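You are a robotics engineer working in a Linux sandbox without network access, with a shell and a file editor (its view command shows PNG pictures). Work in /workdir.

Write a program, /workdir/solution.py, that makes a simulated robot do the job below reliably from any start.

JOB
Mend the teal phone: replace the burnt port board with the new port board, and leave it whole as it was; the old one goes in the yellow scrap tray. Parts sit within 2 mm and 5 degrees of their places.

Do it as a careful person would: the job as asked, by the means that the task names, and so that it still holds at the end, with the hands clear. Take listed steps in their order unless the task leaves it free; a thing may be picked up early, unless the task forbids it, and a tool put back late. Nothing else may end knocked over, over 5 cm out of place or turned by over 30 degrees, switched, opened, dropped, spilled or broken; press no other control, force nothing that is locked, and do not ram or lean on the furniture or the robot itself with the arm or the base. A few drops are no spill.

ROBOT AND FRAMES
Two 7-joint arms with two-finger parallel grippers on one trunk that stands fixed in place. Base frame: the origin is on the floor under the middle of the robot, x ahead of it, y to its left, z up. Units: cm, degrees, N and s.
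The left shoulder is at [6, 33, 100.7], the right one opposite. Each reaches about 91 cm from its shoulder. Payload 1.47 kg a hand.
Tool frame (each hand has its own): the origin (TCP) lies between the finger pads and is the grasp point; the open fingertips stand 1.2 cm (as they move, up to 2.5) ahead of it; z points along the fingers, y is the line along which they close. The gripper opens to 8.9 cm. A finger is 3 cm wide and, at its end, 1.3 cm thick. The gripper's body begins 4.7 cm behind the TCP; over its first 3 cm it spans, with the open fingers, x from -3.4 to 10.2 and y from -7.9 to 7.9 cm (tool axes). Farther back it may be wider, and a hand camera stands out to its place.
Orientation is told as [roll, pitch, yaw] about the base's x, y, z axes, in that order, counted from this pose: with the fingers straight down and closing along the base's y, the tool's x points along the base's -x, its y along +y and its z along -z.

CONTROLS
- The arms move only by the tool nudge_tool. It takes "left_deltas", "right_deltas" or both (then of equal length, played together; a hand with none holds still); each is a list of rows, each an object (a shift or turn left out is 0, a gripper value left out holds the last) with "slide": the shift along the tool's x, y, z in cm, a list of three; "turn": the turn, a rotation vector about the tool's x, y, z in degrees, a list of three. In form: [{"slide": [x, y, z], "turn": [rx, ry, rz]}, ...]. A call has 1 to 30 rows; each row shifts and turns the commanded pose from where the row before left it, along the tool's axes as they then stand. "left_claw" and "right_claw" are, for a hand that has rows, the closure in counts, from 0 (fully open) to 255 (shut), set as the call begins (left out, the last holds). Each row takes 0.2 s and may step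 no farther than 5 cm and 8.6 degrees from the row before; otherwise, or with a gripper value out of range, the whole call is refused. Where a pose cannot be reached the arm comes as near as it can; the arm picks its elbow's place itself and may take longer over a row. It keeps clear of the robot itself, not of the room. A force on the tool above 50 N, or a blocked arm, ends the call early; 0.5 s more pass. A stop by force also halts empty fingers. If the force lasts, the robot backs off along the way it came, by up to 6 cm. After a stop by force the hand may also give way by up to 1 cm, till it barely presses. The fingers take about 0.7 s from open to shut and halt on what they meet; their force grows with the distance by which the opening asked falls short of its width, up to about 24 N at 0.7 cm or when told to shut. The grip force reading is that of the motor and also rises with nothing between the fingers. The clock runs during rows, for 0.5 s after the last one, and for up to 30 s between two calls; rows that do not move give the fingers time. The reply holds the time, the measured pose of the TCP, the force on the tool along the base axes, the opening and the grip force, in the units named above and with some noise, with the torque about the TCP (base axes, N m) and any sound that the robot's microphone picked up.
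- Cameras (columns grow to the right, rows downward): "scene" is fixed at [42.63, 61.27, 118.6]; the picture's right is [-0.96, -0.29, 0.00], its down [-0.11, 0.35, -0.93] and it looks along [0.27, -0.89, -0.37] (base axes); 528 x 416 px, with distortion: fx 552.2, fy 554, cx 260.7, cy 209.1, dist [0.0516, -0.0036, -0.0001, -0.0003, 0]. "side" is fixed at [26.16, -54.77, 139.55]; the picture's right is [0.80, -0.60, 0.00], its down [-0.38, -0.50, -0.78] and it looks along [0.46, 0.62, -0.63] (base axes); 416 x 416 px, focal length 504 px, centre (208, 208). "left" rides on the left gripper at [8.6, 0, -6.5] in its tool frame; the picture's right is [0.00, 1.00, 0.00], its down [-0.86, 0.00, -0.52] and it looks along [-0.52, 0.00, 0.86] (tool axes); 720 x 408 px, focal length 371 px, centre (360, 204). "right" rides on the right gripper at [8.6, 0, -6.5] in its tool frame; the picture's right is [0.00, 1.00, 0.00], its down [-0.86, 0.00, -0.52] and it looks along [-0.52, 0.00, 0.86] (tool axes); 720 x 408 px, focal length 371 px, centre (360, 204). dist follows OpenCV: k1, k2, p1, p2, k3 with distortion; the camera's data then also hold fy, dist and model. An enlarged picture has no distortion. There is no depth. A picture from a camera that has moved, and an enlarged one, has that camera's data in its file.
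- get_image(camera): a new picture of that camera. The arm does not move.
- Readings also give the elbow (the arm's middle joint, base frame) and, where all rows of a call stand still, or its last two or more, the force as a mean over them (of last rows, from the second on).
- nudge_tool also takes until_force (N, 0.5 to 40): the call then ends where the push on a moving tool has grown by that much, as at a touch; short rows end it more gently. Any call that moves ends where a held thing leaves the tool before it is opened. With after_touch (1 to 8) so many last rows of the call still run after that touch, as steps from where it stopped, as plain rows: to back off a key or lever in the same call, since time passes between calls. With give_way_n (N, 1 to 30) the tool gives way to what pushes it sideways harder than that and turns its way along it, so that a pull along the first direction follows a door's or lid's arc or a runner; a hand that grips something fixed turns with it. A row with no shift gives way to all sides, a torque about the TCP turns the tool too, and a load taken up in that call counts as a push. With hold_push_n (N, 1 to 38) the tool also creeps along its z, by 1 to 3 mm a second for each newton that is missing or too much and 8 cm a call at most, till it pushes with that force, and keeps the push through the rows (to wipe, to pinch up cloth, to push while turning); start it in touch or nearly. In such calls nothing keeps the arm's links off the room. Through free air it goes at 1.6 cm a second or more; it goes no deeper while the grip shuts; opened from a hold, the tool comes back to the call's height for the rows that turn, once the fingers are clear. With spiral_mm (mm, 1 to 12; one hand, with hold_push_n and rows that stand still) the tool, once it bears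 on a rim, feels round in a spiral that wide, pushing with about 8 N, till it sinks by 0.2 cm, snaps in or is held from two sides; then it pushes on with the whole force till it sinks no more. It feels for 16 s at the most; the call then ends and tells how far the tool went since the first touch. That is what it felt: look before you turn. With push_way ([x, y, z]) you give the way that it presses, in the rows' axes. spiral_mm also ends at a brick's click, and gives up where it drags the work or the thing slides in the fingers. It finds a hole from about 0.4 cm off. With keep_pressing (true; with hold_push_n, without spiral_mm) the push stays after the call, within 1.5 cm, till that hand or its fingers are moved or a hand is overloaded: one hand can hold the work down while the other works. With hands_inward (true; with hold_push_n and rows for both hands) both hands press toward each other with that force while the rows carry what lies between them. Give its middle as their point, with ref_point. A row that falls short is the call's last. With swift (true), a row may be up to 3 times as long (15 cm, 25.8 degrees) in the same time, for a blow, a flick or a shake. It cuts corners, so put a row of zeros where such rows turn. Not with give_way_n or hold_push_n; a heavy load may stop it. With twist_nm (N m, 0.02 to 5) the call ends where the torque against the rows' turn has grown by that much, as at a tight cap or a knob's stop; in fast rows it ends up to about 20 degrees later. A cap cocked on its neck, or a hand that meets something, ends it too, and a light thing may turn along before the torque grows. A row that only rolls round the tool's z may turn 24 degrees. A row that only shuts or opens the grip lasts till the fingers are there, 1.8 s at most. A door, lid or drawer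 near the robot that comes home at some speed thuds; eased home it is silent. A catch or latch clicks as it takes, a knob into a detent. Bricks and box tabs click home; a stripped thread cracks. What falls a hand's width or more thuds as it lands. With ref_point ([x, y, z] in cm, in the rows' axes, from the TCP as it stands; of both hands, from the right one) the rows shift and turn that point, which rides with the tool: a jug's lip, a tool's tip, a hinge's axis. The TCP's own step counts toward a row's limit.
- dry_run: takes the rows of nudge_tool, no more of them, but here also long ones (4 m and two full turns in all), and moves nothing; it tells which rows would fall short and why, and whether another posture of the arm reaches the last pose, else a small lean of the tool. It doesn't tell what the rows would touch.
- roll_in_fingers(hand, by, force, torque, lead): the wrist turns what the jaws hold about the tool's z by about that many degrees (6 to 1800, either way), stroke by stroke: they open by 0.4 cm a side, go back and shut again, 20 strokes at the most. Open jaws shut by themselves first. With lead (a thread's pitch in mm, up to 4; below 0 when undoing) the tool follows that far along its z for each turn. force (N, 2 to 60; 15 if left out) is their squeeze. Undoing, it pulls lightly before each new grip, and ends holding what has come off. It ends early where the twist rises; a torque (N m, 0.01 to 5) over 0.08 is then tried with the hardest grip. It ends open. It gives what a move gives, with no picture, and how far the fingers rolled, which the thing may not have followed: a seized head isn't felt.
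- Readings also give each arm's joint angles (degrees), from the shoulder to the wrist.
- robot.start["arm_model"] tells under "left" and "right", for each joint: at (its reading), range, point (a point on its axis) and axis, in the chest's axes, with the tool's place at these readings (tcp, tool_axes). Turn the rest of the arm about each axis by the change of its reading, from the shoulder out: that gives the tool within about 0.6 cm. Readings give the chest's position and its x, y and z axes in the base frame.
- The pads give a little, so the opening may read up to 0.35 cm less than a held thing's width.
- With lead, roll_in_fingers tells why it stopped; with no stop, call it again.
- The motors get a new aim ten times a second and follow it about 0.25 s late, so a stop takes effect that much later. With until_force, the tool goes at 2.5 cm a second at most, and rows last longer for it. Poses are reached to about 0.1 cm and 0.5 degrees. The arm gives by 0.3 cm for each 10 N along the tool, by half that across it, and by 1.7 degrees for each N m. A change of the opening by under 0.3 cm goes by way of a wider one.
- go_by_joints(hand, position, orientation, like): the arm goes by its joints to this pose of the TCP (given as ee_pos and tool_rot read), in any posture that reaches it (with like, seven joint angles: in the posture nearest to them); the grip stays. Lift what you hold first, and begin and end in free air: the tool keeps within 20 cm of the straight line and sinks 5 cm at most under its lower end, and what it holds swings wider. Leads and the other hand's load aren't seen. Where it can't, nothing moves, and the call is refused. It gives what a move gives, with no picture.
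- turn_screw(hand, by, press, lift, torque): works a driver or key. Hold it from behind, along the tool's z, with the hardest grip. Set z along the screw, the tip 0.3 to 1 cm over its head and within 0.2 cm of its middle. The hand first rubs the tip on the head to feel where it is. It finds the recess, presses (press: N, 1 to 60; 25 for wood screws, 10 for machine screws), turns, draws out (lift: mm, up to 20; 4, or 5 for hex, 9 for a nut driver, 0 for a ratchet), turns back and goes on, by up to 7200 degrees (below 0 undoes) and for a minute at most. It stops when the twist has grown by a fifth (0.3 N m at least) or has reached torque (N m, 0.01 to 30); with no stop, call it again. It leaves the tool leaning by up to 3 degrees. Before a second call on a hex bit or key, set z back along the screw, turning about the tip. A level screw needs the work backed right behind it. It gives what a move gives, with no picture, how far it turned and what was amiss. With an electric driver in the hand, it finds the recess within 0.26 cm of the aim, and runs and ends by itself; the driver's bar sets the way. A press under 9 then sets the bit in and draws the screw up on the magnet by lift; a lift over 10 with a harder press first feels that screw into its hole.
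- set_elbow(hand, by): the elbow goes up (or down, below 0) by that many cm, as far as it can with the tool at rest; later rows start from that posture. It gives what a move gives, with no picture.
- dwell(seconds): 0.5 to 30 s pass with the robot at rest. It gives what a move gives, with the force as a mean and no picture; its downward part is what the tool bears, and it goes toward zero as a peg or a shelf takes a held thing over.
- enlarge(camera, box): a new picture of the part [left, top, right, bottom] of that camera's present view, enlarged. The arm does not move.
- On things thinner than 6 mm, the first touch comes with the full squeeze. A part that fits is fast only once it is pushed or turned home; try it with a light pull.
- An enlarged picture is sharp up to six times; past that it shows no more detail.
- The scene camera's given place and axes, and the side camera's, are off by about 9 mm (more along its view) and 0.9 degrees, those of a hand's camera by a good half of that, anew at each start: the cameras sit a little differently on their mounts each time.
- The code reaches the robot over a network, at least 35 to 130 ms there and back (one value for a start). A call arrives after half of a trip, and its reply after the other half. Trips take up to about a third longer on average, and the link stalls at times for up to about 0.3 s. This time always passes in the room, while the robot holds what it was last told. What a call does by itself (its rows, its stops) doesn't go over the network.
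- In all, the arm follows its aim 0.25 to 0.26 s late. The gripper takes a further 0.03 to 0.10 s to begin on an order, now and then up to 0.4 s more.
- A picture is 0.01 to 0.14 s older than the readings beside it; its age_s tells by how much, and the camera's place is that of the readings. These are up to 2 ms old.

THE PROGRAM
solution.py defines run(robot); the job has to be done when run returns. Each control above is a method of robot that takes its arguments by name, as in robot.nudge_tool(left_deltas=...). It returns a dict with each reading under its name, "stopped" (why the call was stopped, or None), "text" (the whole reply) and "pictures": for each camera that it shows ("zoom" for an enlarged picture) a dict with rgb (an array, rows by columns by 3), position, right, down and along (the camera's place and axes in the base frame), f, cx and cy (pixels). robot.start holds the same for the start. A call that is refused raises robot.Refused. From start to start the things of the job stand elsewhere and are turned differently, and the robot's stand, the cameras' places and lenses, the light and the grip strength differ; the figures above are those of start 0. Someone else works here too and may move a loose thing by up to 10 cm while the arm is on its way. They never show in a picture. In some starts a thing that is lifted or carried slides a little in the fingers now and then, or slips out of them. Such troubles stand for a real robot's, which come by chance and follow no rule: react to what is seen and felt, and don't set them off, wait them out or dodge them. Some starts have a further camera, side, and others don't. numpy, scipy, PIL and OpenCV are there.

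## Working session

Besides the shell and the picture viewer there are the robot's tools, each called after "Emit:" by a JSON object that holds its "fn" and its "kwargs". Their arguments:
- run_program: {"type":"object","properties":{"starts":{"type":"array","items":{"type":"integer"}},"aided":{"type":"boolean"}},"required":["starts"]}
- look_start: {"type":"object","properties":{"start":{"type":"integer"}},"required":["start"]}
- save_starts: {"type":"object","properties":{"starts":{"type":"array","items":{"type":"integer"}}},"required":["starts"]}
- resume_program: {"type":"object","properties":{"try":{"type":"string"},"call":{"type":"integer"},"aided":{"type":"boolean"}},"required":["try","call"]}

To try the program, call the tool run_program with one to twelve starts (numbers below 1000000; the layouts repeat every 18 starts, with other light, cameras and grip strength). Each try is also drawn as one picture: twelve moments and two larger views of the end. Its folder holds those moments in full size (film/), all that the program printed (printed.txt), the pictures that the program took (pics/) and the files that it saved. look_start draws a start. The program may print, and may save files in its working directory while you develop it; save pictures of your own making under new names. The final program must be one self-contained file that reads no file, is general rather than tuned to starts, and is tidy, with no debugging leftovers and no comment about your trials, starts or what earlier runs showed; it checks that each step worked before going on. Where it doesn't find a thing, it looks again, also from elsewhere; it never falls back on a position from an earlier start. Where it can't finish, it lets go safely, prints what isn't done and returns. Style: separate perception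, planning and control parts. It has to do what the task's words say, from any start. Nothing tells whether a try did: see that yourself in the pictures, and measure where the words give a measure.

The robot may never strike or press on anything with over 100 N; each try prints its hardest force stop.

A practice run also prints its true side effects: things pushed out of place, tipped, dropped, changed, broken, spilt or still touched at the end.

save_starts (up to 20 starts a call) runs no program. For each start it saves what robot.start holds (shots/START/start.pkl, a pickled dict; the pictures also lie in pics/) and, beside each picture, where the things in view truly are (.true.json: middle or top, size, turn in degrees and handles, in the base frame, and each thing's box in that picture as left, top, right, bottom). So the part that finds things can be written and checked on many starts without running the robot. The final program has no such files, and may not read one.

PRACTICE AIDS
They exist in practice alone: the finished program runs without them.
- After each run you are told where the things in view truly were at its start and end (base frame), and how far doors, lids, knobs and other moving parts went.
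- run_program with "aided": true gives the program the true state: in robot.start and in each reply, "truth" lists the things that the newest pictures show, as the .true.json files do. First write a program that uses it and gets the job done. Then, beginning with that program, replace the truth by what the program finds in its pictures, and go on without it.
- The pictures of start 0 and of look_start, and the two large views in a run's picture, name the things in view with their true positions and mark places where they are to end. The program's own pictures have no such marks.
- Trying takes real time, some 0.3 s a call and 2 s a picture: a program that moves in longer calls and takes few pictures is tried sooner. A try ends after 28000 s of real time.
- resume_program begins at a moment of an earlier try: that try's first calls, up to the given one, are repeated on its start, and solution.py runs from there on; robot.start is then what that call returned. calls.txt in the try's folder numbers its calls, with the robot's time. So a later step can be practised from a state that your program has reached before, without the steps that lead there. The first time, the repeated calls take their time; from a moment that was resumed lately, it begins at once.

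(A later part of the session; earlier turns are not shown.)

```bash
cd /workdir; ls; ls src dev runs | head -120; wc -l src/*.py; cat dev/full.sh
```

```text
dev
log.txt
pics
runs
shots
solution.py
src
start0
tools_sum.py
dev:
cal0.py
cal1.py
col.py
dbg.py
ds.py
ed.py
err12.npy
ex1.py
ex2.py
ex3.py
ex4.py
ex5.py
ex6.py
fall.py
fall2.py
fall3.py
fall4.py
fall5.py
falls.pkl
full.sh
geo.py
kin.py
l.sh
lay.py
lib.py
log.py
mk.sh
mont.py
plan.py
plan2.py
q.py
show.py
slide.py
slip.py
stress.py
sum.sh
t1.py
t10.py
t11.py
t12.py
t13.py
t14.py
t15.py
t16.py
t17.py
t18.py
t2.py
t3.py
t4.py
t5.py
t6.py
t7.py
t8.py
t9.py

runs:
002_start0
003_start0
004_start2
005_start2
006_start2
007_start2
008_start2
009_start2
010_start2
011_start2
012_start2
013_start1
013_start12
013_start14
013_start2
013_start20
013_start8
014_start14
014_start20
014_start8
015_start12
016_start12
017_start12
018_start12
019_start12
020_start12
021_start12
022_start12
023_start12
024_start12
025_start38
026_start12
027_start12
028_start12
029_start3
029_start4
030_start10
030_start13
030_start3
031_start11
031_start13
031_start2
031_start6
032_start6
033_start6
034_start3
035_start13
035_start14
035_start20
035_start8
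036_start1
036_start17
036_start7
036_start9
037_start1
038_start1
039_start1
040_start1
041_start18
041_start23
041_start24
041_start30
041_start33
  124 src/10_geometry.py
   61 src/15_robot.py
  111 src/20_shapes.py
   69 src/25_parts.py
  267 src/30_perception.py
  400 src/40_planning.py
  178 src/50_control.py
  131 src/60_scout.py
  120 src/70_mover.py
   86 src/90_job.py
 1547 total
#!/bin/bash
# the whole program with the development log, plus stdin if given "-"
cd /workdir
cat src/*.py dev/log.py $1 > solution.py
```

```bash
cd /workdir; cat src/10_geometry.py src/15_robot.py src/20_shapes.py src/25_parts.py
```

```text
import contextlib
import itertools
import math
import re
from collections import namedtuple

import cv2
import numpy as np
from scipy import ndimage
from scipy.spatial.transform import Rotation

# ======================================================================
# Geometry: poses are 4 x 4 matrices, in cm and degrees
# ======================================================================

UP = np.array([0.0, 0.0, 1.0])
FINGERS_DOWN = np.diag([-1.0, 1.0, -1.0])


def turn(vector):
    return Rotation.from_rotvec(vector, degrees=True).as_matrix()


def turn_of(rotation):
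    return Rotation.from_matrix(rotation).as_rotvec(degrees=True)


def pose(position=(0, 0, 0), rotation=np.eye(3)):
    result = np.eye(4)
    result[:3, :3], result[:3, 3] = rotation, position
    return result


def flat(x, y, z, yaw=0.0):
    return pose((x, y, z), turn(UP * yaw))


def inverse(frame):
    return pose(-frame[:3, :3].T @ frame[:3, 3], frame[:3, :3].T)


def apply(frame, points):
    return np.asarray(points, float) @ frame[:3, :3].T + frame[:3, 3]


def shifted(frame, vector):
    return pose(frame[:3, 3] + vector, frame[:3, :3])


def at_height(frame, z):
    return pose((*frame[:2, 3], z), frame[:3, :3])


def nudged(frame, change):
    """The frame shifted by change[:3] and turned by change[3:], in its own axes."""
    return frame @ pose(change[:3], turn(change[3:]))


def difference(frame, other):
    """The change that nudges frame onto other."""
    between = inverse(frame) @ other
    return np.r_[between[:3, 3], turn_of(between[:3, :3])]


def yaw_of(frame):
    return math.degrees(math.atan2(frame[1, 0], frame[0, 0]))


def tilt_of(frame):
    return math.degrees(math.acos(np.clip(frame[2, 2], -1, 1)))


def is_flipped(frame):
    return bool(frame[2, 2] < 0)


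def norm(vector):
    return float(np.linalg.norm(vector))


def unit(vector):
    return np.asarray(vector, float) / max(norm(vector), 1e-9)


def swing(start, end):
    """The shortest rotation vector that takes one direction to another."""
    axis = np.cross(start, end)
    return unit(axis) * math.degrees(math.atan2(norm(axis), np.dot(start, end)))


def tool_rotation(yaw, lean=(0, 0, 0)):
    """Fingers down, turned by yaw about the vertical, then leant by a level rotation vector."""
    return turn(lean) @ turn(UP * yaw) @ FINGERS_DOWN


def yaw_and_lean(tool):
    lean = swing(-UP, tool[:3, 2])
    return yaw_of(turn(-lean) @ tool[:3, :3] @ FINGERS_DOWN), lean


def upright(tool):
    return pose(tool[:3, 3], tool_rotation(yaw_and_lean(tool)[0]))


def levelled(frame):
    """The frame without its tilt, whichever side is up."""
    up = frame[:3, 2] * np.sign(frame[2, 2])
    return pose(frame[:3, 3], turn(swing(up, UP)) @ frame[:3, :3])


def corners_of(boxes):
    return np.array([corner for box in boxes for corner in itertools.product(*box.T)])


def boxes_meet(frame, boxes, other_frame, other_boxes):
    """Whether any box of one set cuts any of the other; a box is its lowest and its highest corner."""
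    first, second = frame[:3, :3].T, other_frame[:3, :3].T
    axes = np.r_[first, second, np.cross(first[:, None], second).reshape(9, 3)]
    (middle, half), (other_middle, other_half) = (
        (apply(place, corners.mean(1)) @ axes.T, np.ptp(corners, axis=1) / 2 @ np.abs(axes @ place[:3, :3]).T)
        for place, corners in ((frame, boxes), (other_frame, other_boxes)))
    return bool((np.abs(middle[:, None] - other_middle) <= half[:, None] + other_half + 1e-9).all(2).any())


# ======================================================================
# The robot's build
# ======================================================================

CAMERA_MOUNT = pose((8.6, 0, -6.5), turn((0, -31.15, 0)) @ turn((0, 0, 90)))
CLEAR_SIGHT = (22, 0)
OPENINGS = (0, 1.9, 3.67, 4.68, 5.8, 6.47, 7.5, 8.9)
TIP_REACHES = (2.45, 2.51, 2.45, 2.34, 2.15, 1.99, 1.75, 1.24)
CLAW_COUNTS = (255, 200, 150, 120, 90, 70, 40, 0)
WIDE_OPEN = OPENINGS[-1]
FINGER_HALF_WIDTH, FINGER_THICKNESS, FINGER_COLOUR = 1.45, 1.3, (43, 40, 37)
GRIPPER_BODY = np.array([[(-3.6, -8.1, -7.7), (10.4, 8.1, -4.5)], [(-5.5, -8.1, -25.0), (11.5, 8.1, -7.7)]])

# Poses in free air for the left hand, mirrored for the right: x, y, z and yaw, and the joint angles to be near.
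READY = (52, 20, 100, 90), (45, 20, -25, 110, 10, 65, -75)
PARKED = (34, 42, 103, 90), (5, -10, -10, 120, 0, 70, -90)


def tip_reach(opening):
    """How far the fingertips stand ahead of the TCP."""
    return float(np.interp(opening, OPENINGS, TIP_REACHES))


class Arm:
    """Which tool poses one arm can take."""

    def __init__(self, start, side):
        model = start["arm_model"][side]
        points = np.array(model["point"])
        wrist = np.array(model["tool_axes"]) @ (points[5] - model["tcp"])
        self.side = side
        self.sign = 1 if side == "left" else -1
        self.shoulder = start["chest position"] + points[0] @ np.array(start["chest axes"])
        self.length = norm(points[3] - points[0]) + norm(points[5] - points[3])
        self.wrist_back, self.wrist_aside = -wrist[2], norm(wrist[:2])

    def wound(self, yaw):
        """The yaw counted the way the last joint gets there."""
        return self.sign * ((self.sign * yaw + 15) % 360 - 15)

    def slack(self, tool):
        """The reach that is left at this pose, in cm; below 0 where the pose can't be taken."""
        near_other_hand = norm(tool[:2, 3] * (1, -self.sign) - PARKED[0][:2]) < 28
        if near_other_hand or not 25 <= self.sign * self.wound(yaw_and_lean(tool)[0]) <= 305:
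            return -99.0
        x, y, z = apply(inverse(tool), self.shoulder)
        return self.length - 0.3 - math.hypot(math.hypot(x, y) - self.wrist_aside, z + self.wrist_back)

    def slack_at(self, point):
        return self.slack(pose(point, tool_rotation(180)))


def finger_boxes(narrowest, widest, margin=0.0):
    """The room that the fingers take as they move between two openings, in the tool's frame."""
    inner, outer, tip = narrowest / 2, widest / 2 + FINGER_THICKNESS + margin, tip_reach(narrowest)
    half = FINGER_HALF_WIDTH + margin
    boxes = np.array([[(-half, inner, tip - 1.6), (half, outer, tip)],
                      [(-half, inner, -5.0), (half, outer + 1.1, tip - 1.6)]])
    return np.r_[boxes, np.sort(boxes * (1, -1, 1), axis=1)]


# ======================================================================
# What the things look like
# ======================================================================

Block = namedtuple("Block", "x y z colour corner", defaults=(None, 0.0))
Hold = namedtuple("Hold", "x y yaw width firm", defaults=(True,))


def shade(rgb):
    """Colour as two tints and a brightness, on a scale where light changes it little."""
    red, green, blue = np.moveaxis(np.log(np.asarray(rgb, np.float32) + 20), -1, 0)
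    return np.stack([1.1 * (red - green), 0.9 * (blue - green), 0.18 * (red + green + blue)], -1)


def unlikeness(shades, model):
    """How far shades are from a model's shade; gloss may wash out nearly half of its tint."""
    tint = model[..., :2]
    share = np.clip((shades[..., :2] * tint).sum(-1) / (np.square(tint).sum(-1) + 1e-6), 0.6, 1.1)
    return np.hypot(np.linalg.norm(shades[..., :2] - share[..., None] * tint, axis=-1), shades[..., 2] - model[..., 2])


def outline(block, spacing):
    """Points round a block, clear of its corners, each with its outward direction."""
    points, outward = [], []
    for across, along in ((0, 1), (1, 0)):
        low, high = block[along]
        clear = max(block.corner, 0.15 * min(high - low, 0.8))
        count = max(1, round((high - low - 2 * clear) / spacing))
        for place in low + clear + (high - low - 2 * clear) * (np.arange(count) + 0.5) / count:
            for edge, sign in zip(block[across], (-1, 1)):
                points.append(np.eye(3)[across] * edge + np.eye(3)[along] * place)
                outward.append(np.eye(3)[across] * sign)
    return np.array(points), np.array(outward)


def bounds(blocks):
    """The blocks' lowest and highest corners."""
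    return np.array([block[:3] for block in blocks], float).transpose(0, 2, 1)


def screened(points, eye, boxes):
    """Which points have one of the boxes between them and the eye."""
    way = (eye - points)[:, None] + 1e-9
    low, high = (boxes[:, 0] - points[:, None]) / way, (boxes[:, 1] - points[:, None]) / way
    return (np.maximum(np.minimum(low, high).max(2), 0) < np.maximum(low, high).min(2)).any(1)


class Shape:
    """A thing as blocks about the middle of its foot, with the holds by which it may be taken, best first.

    The first block has the thing's main colour. One with no height is a print; one with no colour only takes room.
    A thing that tumbles is small enough to land upside down.
    """

    def __init__(self, name, blocks, holds=(), tumbles=False):
        self.name, self.holds = name, holds
        self.flips = (False, True) if tumbles else (False,)
        self.blocks = [block for block in blocks if block.colour]
        self.colours = list(dict.fromkeys(block.colour for block in self.blocks))
        self.boxes = bounds([block for block in blocks if block.z[1] > block.z[0]])
        self.low, self.high = self.boxes[:, 0].min(0), self.boxes[:, 1].max(0)
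        self.middle = (self.low + self.high) / 2
        self.radius = norm(self.high - self.middle)
        self.corners = corners_of(np.array([(self.low, self.high)]))
        columns = []
        for block in self.blocks:
            points, outward = outline(block, min(0.3, self.radius / 16))
            printed = block.z[0] == block.z[1]
            for height, face in ((block.z[1], 1), (block.z[0], -1))[:1 if printed else 2]:
                columns += [(point + UP * height, way, face, printed, shade(block.colour), len(points) ** -0.5)
                            for point, way in zip(points, outward)]
        self.points, self.outward, self.face, self.printed, self.shades, self.weights = map(np.array, zip(*columns))

    def side_up(self, flipped):
        """The thing's frame as it lies on a level surface at the origin."""
        return pose(UP * self.high[2], FINGERS_DOWN * (-1, -1, 1)) if flipped else np.eye(4)

    def centre(self, place):
        return apply(place, self.middle)

    def lowest(self, place):
        return apply(place, self.corners)[:, 2].min()

    def edges_seen_from(self, eye):
        """The edge points that show as a print's border or a block's silhouette."""
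        to_eye = eye - self.points
        face_shows = to_eye[:, 2] * self.face > 0
        side_shows = (to_eye * self.outward).sum(1) > 0
        shows = np.where(self.printed, face_shows, face_shows != side_shows)
        just_outside = self.points + 0.02 * self.outward + 0.02 * UP * np.sign(to_eye[:, 2:])
        return np.flatnonzero(shows & ~screened(just_outside, eye, self.boxes))

    def stencil(self, cell, flipped):
        """The view from above as weights, a layer for each colour.

        The first layer sums to one inside the outline, and counts against its colour in a ring round it.
        The other layers together sum to less than one, the more the larger their colours show.
        """
        steps = np.arange(-(count := math.ceil(self.radius / cell) + 3), count + 1) * cell
        x, y = np.meshgrid(steps, -steps if flipped else steps)
        layers = np.zeros((*x.shape, len(self.colours)), np.float32)
        for block in sorted(self.blocks, key=lambda block: -block.z[0] if flipped else block.z[1]):
            inside = (block.x[0] < x) & (x < block.x[1]) & (block.y[0] < y) & (y < block.y[1])
            layers[inside] = np.eye(len(self.colours))[self.colours.index(block.colour)]
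        covered = layers.any(2)
        ring = ndimage.binary_dilation(covered, iterations=3) & ~ndimage.binary_dilation(covered)
        layers[..., 0] = layers[..., 0] / layers[..., 0].sum() - 2 * ring / ring.sum()
        layers[..., 1:] /= math.sqrt(layers[..., 1:].sum() * covered.sum()) + 1
        return layers


def mark(x, y, z, colour):
    return Block(x, y, (z, z), colour)


def mirrored(x, y, z):
    """A colourless block and its mirror image across the x axis."""
    return [Block(x, y, z), Block(x, (-y[1], -y[0]), z)]


def port_board(name, base, metal, pad):
    return Shape(name, [
        Block((-0.8, 0.8), (-1.9, 1.9), (0, 0.11), base, 0.2),
        Block((-0.14, 0.78), (-0.68, 0.68), (0.11, 0.43), metal),
        Block((-0.77, -0.25), (-0.38, 0.38), (0.11, 0.42), metal),
        Block((0.01, 0.39), (1.11, 1.49), (0.11, 0.21), pad),
        Block((0.2, 0.5), (-1.6, -0.9), (0.11, 0.18), BLACK),
    ], [Hold(0, y, 90, 1.6, abs(y) < 2) for y in (0, -1, 1, -2, 2)], tumbles=True)


TEAL, BLACK, CREAM, WHITE = (45, 145, 135), (42, 42, 40), (225, 215, 180), (215, 212, 208)
GREY, ORANGE, COPPER, YELLOW = (92, 95, 93), (218, 145, 48), (228, 155, 85), (205, 158, 25)

COVER = Shape("cover", [
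    Block((-6.19, 6.19), (-2.89, 2.89), (0, 0.8), TEAL, 0.7),
    mark((4.0, 5.49), (0.32, 2.1), 0.87, BLACK),
], [Hold(x, 0, 0, 5.8, abs(x) < 5) for x in (0, -2, 2, -4, 4, -5.5, 5.5)])
BATTERY = Shape("battery", [
    mark((-1.97, 2.75), (-2.2, 2.2), 0.52, ORANGE),
    mark((-2.95, -1.97), (-2.19, 2.19), 0.52, CREAM),
    Block((-2.95, 2.95), (-2.2, 2.2), (0, 0.5)),
], [Hold(x, 0, 0, 4.4) for x in (0, -1.5, 1.5)] + [Hold(0, y, 90, 5.9) for y in (0, -1, 1)])
FRAME = Shape("frame", [
    Block((-5.97, -3.48), (-2.61, 2.61), (0, 0.59), GREY, 0.5),
    Block((2.61, 5.97), (-2.61, 2.61), (0, 0.59), GREY, 0.5),
    Block((-3.48, 2.61), (-2.34, 2.34), (0.05, 0.13), GREY, 1.2),
    mark((-5.42, -4.02), (-1.9, -0.1), 0.635, CREAM),
    mark((-5.26, -4.18), (-1.73, -0.26), 0.635, BLACK),
    mark((3.77, 5.49), (-2.0, 0.21), 0.635, COPPER),
    *mirrored((-3.4, -2.4), (2.25, 2.45), (0, 0.4)), *mirrored((1.6, 2.6), (2.25, 2.45), (0, 0.4)),
], [Hold(x, 0, 0, 5.22, abs(x) < 5) for x in (4.3, -4.7, 5.6, -5.6)])
NEW_BOARD = port_board("new board", (48, 95, 148), (215, 210, 200), (225, 190, 80))
BURNT_BOARD = port_board("burnt board", (62, 48, 40), (95, 80, 58), (150, 115, 45))
REST = Shape("board rest", [Block((-1.7, 1.7), (-2.9, 2.9), (0, 0.3), WHITE),
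                            *mirrored((-0.45, 0.45), (0.75, 1.6), (0, 1.2))])
TRAY = Shape("scrap tray", [Block((-5, 5), (-4, 4), (0, 1.75), YELLOW, 0.8)])
TRAY_WALLS = bounds([*mirrored((-5, 5), (3.7, 4), (0, 1.8)), Block((-5, 5), (-4, 4), (0, 0.4)),
                     Block((-5, -4.7), (-4, 4), (0, 1.8)), Block((4.7, 5), (-4, 4), (0, 1.8))])
TRAY_FLOOR = 0.4

# The opened phone in its holder, in the frame of the cover as it sits on the phone.
PHONE_HEIGHT = 2.15
PHONE = Shape("phone", [
    Block((-6.21, 6.21), (-2.9, 2.9), (-0.22, -0.04), BLACK, 0.7),
    mark((-1.83, 2.21), (-0.42, 2.02), 0, WHITE),
    mark((-4.03, 3.25), (-1.57, -0.83), 0, (215, 135, 50)),
    Block((3.25, 5.6), (-2.1, 2.1), (-0.05, 0.35)),
    *mirrored((-6.05, -3.9), (1.55, 2.15), (-0.05, 0.23)),
    Block((-5.9, 5.9), (-2.6, 2.6), (-0.2, -0.01)),
    Block((-6.25, 6.25), (-2.9, 2.9), (-1.4, -0.15)),
    Block((-7.5, 7.5), (-1.9, 1.9), (-1.4, -0.15)),
    Block((-8.45, 8.45), (-2.95, 2.95), (-2.2, -1.35)),
    Block((-10.35, 10.35), (-1.15, 1.15), (-2.2, -1.2)),
    Block((7.5, 10.0), (-0.6, 0.6), (-1.4, -0.2)),
])
PHONE_BODY = bounds([Block((-6.1, 6.1), (-2.9, 2.9), (-0.8, -0.15))])
SEATS = {COVER: flat(0, 0, 0), BATTERY: flat(-0.41, 0, 0.15), FRAME: flat(0, 0, 0),
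         NEW_BOARD: flat(-4.97, 0, 0), BURNT_BOARD: flat(-4.97, 0, 0)}
```

```bash
cd /workdir; cat src/30_perception.py
```

```text
# ======================================================================
# Perception
# ======================================================================

LIKELY, SURE = 0.45, 0.65
LEANS = ((22, 0), (-22, 0), (0, 18), (0, -18), (48, 0), (-48, 0), (0, 42), (0, -42))


class Eye:
    """How far a hand camera truly sits from its given place, and the colour cast that it has."""

    LEEWAY = (0.5,) * 6

    def __init__(self):
        self.error, self.cast = np.zeros(6), np.zeros(3)
        self.calibrated = False

    def balance(self, view):
        """Learns the cast from the fingers in a wide picture."""
        shades = shade(view.rgb[cv2.erode(1 - view.open_part, np.ones((25, 25))) > 0])
        self.cast = (np.median(shades, axis=0) - shade(FINGER_COLOUR)) * (1, 1, 0)


class View:
    """One picture of a hand camera."""

    def __init__(self, picture, tool, eye, opening):
        self.mount, self.eye, self.focal = tool @ CAMERA_MOUNT, eye, picture["f"]
        self.centre = np.array([picture["cx"], picture["cy"]]) - 0.5
        self.rgb = cv2.GaussianBlur(np.asarray(picture["rgb"], np.float32), (0, 0), 0.7)
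        self.size = np.array(self.rgb.shape[1::-1])
        fingers = finger_boxes(opening - 0.1, opening, margin=0.2)
        self.screens = [(tool, fingers)]
        self.open_part = np.ones(self.rgb.shape[:2], np.float32)
        for box in fingers:
            corners, _ = self.project(tool, corners_of([box]))
            cv2.fillConvexPoly(self.open_part, cv2.convexHull(corners.astype(np.int32)), 0)

    @property
    def camera(self):
        return nudged(self.mount, self.eye.error)

    def project(self, frame, points):
        """The pixels and depths of points given in a frame."""
        seen = apply(inverse(self.camera) @ frame, points)
        depth = np.maximum(seen[..., 2], 1.0)
        return self.centre + self.focal * seen[..., :2] / depth[..., None], depth

    def shows(self, frame, points, border=3):
        """Which points lie in the picture and not behind a finger or another known thing."""
        pixels, _ = self.project(frame, points)
        shown = ((pixels > border) & (pixels < self.size - 1 - border)).all(1)
        for place, boxes in self.screens:
            shown &= ~screened(apply(inverse(place) @ frame, points), (inverse(place) @ self.camera)[:3, 3], boxes)
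        return shown


def sample(image, pixels, beyond=cv2.BORDER_REPLICATE):
    """The image's values at rows and columns of pixels."""
    return cv2.remap(image, pixels.astype(np.float32), None, cv2.INTER_LINEAR, borderMode=beyond)


Edges = namedtuple("Edges", "view index planes found")


def find_edges(view, shape, place, span):
    """Looks for each of the shape's edge points up to span (cm) to either side of where it is expected.

    An edge that is found gives a plane through the camera, in which that point has to lie.
    """
    index = shape.edges_seen_from((inverse(place) @ view.camera)[:3, 3])
    index = index[view.shows(place, shape.points[index], border=8)]
    if not len(index):
        return Edges(view, index, np.zeros((0, 3)), np.zeros(0, bool))
    points, outward = shape.points[index], shape.outward[index]
    pixels, depth = view.project(place, points)
    along = view.project(place, points + 0.1 * np.cross(UP, outward))[0] - pixels
    normals = along[:, ::-1] * (1, -1) / (np.linalg.norm(along, axis=1, keepdims=True) + 1e-9)
    inward = np.where(shape.printed[index], 0, shape.face[index])[:, None] * UP + outward
    normals *= -np.sign(((view.project(place, points - 0.1 * inward)[0] - pixels) * normals).sum(1))[:, None]
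    reach = max(3.0, span * view.focal / depth.mean())
    offsets = np.arange(-math.ceil(reach) - 5, math.ceil(reach) + 6)
    profile = sample(view.rgb, pixels[:, None] + offsets[:, None] * normals[:, None])
    shades = shade(profile)
    unlike = unlikeness(shades, shape.shades[index][:, None])
    inner, outer = unlike[:, 2:-8], unlike[:, 8:-2]
    step = np.linalg.norm(shades[:, 7:-3] - shades[:, 3:-7], axis=2)
    score = step * np.exp(-(inner / 0.55) ** 2) * np.clip((outer - inner) / 0.15 + 0.3, 0, 1)
    best = np.argmax(score * np.exp(-0.5 * (offsets[5:-5] / reach) ** 2), axis=1)
    rows = np.arange(len(index))
    window = best[:, None] + np.arange(2, 9)
    slope = np.linalg.norm(np.diff(profile[rows[:, None], window], axis=1), axis=2) ** 2 + 1e-6
    shift = (slope * (offsets[window[:, :-1]] + 0.5)).sum(1) / slope.sum(1)
    planes = np.c_[normals, -(((pixels - view.centre) * normals).sum(1) + shift) / view.focal]
    return Edges(view, index, planes, score[rows, best] > 0.06)


def edge_gaps(edges, shape, place):
    """How far each edge point is from its plane, and how that changes as the place or the camera is nudged."""
    to_camera = inverse(edges.view.camera) @ place
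    points = shape.points[edges.index]
    seen, planes = apply(to_camera, points), edges.planes @ to_camera[:3, :3]
    slopes = np.c_[planes, np.radians(np.cross(points, planes)),
                   -edges.planes, -np.radians(np.cross(seen, edges.planes))]
    return (seen * edges.planes).sum(1), slopes


Fit = namedtuple("Fit", "place quality")
FREE = (3, 3, 3, 30, 30, 30)
LEVEL = (3, 3, 3, 0.01, 0.01, 30)
LYING = (3, 3, 0.01, 0.01, 0.01, 30)


def align(shape, place, guess, sets, scales, leeway, calibrate):
    """Moves the shape, and with calibrate the camera too, till its edge points lie in their planes."""
    eye = sets[0].view.eye
    firmness = 1 / np.r_[leeway, eye.LEEWAY if calibrate else np.full(6, 1e-6)] ** 2
    found = np.concatenate([edges.found for edges in sets])
    for scale in scales:
        gaps, slopes = map(np.concatenate, zip(*(edge_gaps(edges, shape, place) for edges in sets)))
        weighted = slopes.T * found * (scale / (scale ** 2 + gaps ** 2)) ** 2
        offset = np.r_[difference(guess, place), eye.error * calibrate]
        change = -np.linalg.solve(weighted @ slopes + np.diag(firmness), weighted @ gaps + firmness * offset)
        place = nudged(place, change[:6])
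        eye.error = eye.error + change[6:] * calibrate
    weights = np.concatenate([shape.weights[edges.index] for edges in sets])
    return Fit(place, float(weights @ (found & (np.abs(gaps) < 2 * scales[-1])) / (weights.sum() + 2)))


def fit(shape, guess, views, leeway=FREE, span=None, calibrate=False):
    """Where the views show the shape, up to span from the guess; the quality is the share of edges that agree.

    leeway tells how far it may lie from the guess, along and about its own axes.
    """
    best = Fit(guess, 0.0)
    for reach in np.geomspace(span or 0.25 + 0.1 * shape.radius, 0.06 + 0.007 * shape.radius, 4):
        sets = [find_edges(view, shape, best.place, reach) for view in views]
        best = align(shape, best.place, guess, sets, reach / np.array([2, 3, 4]), leeway, calibrate)
    return best


def best_of(*fits):
    return max(fits, key=lambda found: found.quality)


def either_way_round(shape, guesses, views, leeway=FREE):
    """The best fit from any of the guesses, each also tried turned end for end."""
    guesses = [nudged(guess, (0, 0, 0, 0, 0, yaw)) for guess in guesses for yaw in (0, 180)]
    return best_of(*(fit(shape, guess, views, leeway) for guess in guesses))


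def identify(shape, views, guess, heights):
    """How the shape lies in close views: as guessed, or else anywhere near and any way that it can lie."""
    leeway, leans = (FREE, LEANS) if shape.holds else (LYING, ())
    best = either_way_round(shape, [guess], views, leeway)
    if best.quality < SURE:
        guesses = [candidate.place for flipped in shape.flips
                   for candidate in scan(shape, views, guess[:3, 3], 3, heights, (flipped,))[:1]]
        guesses += [nudged(place, (0, 0, 0, *lean, 0)) for place in guesses for lean in leans]
        best = best_of(best, *(either_way_round(shape, [place], views, leeway) for place in guesses))
    if best.quality < SURE:
        guesses = [nudged(best.place, (x, y, 0, 0, 0, 0)) for x, y in ((1, 0), (-1, 0), (0, 1), (0, -1))]
        best = best_of(best, *(fit(shape, place, views, leeway) for place in guesses))
    if is_flipped(best.place):
        # From below a part shows little but its outline, and that fits it the right way up as well.
        turned_over = nudged(best.place, (0, 0, sum(shape.blocks[0].z), 0, 180, 0))
        best = best_of(Fit(best.place, 0.9 * best.quality), either_way_round(shape, [turned_over], views))
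    level = levelled(best.place)
    if shape.holds and norm(difference(best.place, level)[3:]) < 1 + 4 / shape.radius:
        return fit(shape, level, views, LEVEL, span=0.15)
    return best


def calibrate_eye(shape, views, guess):
    """Finds the camera's true mount, and the shape's place, from views of a level shape from all round."""
    sets = []
    for view in views:
        guesses = [candidate.place for candidate in scan(shape, [view], guess[:3, 3], 3, [shape.lowest(guess)])[:1]]
        own = either_way_round(shape, guesses + [guess], [view])
        if own.quality > LIKELY and norm(difference(own.place, guess)[3:]) < 20:
            sets.append(find_edges(view, shape, own.place, 0.1))
    if len(sets) < 5:
        return Fit(guess, 0.0)
    place = align(shape, guess, guess, sets, np.geomspace(2, 0.03, 10), LEVEL, True).place
    return fit(shape, levelled(place), views, LEVEL, span=0.15, calibrate=True)


def ground_grid(centre, reach, cell, height):
    """Points of a level square, in rows along y and columns along x."""
    steps = np.arange(-(count := round(reach / cell)), count + 1) * cell
    return np.stack(np.broadcast_arrays(centre[0] + steps, centre[1] + steps[:, None], height), -1)


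def top_view(view, grid):
    """The shades that a view shows at a grid's points, and where it shows any."""
    pixels, _ = view.project(np.eye(4), grid)
    return shade(sample(view.rgb, pixels)) - view.eye.cast, sample(view.open_part, pixels, cv2.BORDER_CONSTANT) > 0.9


def likeness(shape, views, grid):
    """For each of the shape's colours, how much each point of the grid looks like it in the views.

    A dull colour has to show some of its tint, as that is all that tells it from grey or black.
    """
    total, count, models = 0.0, 0.3, shade(shape.colours)[:, None, None]
    for shades, shown in (top_view(view, grid) for view in views):
        tinted = np.clip(1 + 60 * ((shades - 0.45 * models) * models)[..., :2].sum(-1), 0, 1)
        total, count = total + np.exp(-(unlikeness(shades, models) / 0.3) ** 2) * tinted * shown, count + shown
    return (total / count).astype(np.float32)


def match(layers, stencil, yaw):
    """How well the stencil, turned by yaw, matches at each point: the main colour must, the others should."""
    half = len(stencil) // 2
    spin = cv2.getRotationMatrix2D((half, half), -yaw, 1)
    main, *others = (cv2.filter2D(layer, -1, cv2.warpAffine(weights, spin, weights.shape))
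                     for layer, weights in zip(layers, np.moveaxis(stencil, 2, 0)) if weights.any())
    return main * (1 - stencil[..., 1:].sum() + sum(others))


Candidate = namedtuple("Candidate", "place score")


def scan(shape, views, centre, reach, heights, flips=(False,)):
    """Where, by its colours, the shape may lie level with its foot at one of the heights; the likeliest first."""
    cell, yaws, found = shape.radius / 9, range(0, 360, 15), []
    for flipped, height in itertools.product(flips, heights):
        top = shape.high[2] - shape.blocks[0].z[0] if flipped else shape.blocks[0].z[1]
        grid = ground_grid(centre, reach + shape.radius, cell, height + top)
        layers, stencil = likeness(shape, views, grid), shape.stencil(cell, flipped)
        scores = np.array([match(layers, stencil, yaw) for yaw in yaws])
        best = scores.max(0)
        for row, column in np.argwhere((best == ndimage.maximum_filter(best, 9)) & (best > 0.1)):
            place = flat(*grid[row, column, :2], height, yaws[scores[:, row, column].argmax()])
            found.append(Candidate(place @ shape.side_up(flipped), best[row, column]))
    kept = []
    for candidate in sorted(found, key=lambda candidate: -candidate.score)[:100]:
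        if all(norm(candidate.place[:2, 3] - other.place[:2, 3]) > shape.radius for other in kept):
            kept.append(candidate)
    return kept


class Mat:
    """Which parts of the work mat round the phone are bare."""

    CELL = 0.5

    def __init__(self, phone, level):
        self.grid = ground_grid(phone[:3, 3], 36, self.CELL, level)
        self.near = np.linalg.norm(self.grid[..., :2] - phone[:2, 3], axis=2) < 15
        self.bare = np.zeros(self.near.shape, bool)
        self.low, self.high = self.grid[0, 0, :2], self.grid[-1, -1, :2]

    def update(self, views):
        seen, bare = np.zeros((2, *self.bare.shape), bool)
        for shades, shown in (top_view(view, self.grid) for view in views):
            if (shown & self.near).sum() > self.near.sum() / 3:
                unlike = (shades - np.median(shades[shown & self.near], axis=0)) * (1, 1, 0.4)
                seen, bare = seen | shown, bare | shown & (np.linalg.norm(unlike, axis=2) < 0.22)
        self.bare = np.where(seen, bare, self.bare)
        if self.bare.any():
            self.low, self.high = np.percentile(self.grid[self.bare][:, :2], (0.5, 99), axis=0)

    def holds(self, place):
        return ((self.low + 2 < place[:2, 3]) & (place[:2, 3] < self.high - 2)).all()
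```

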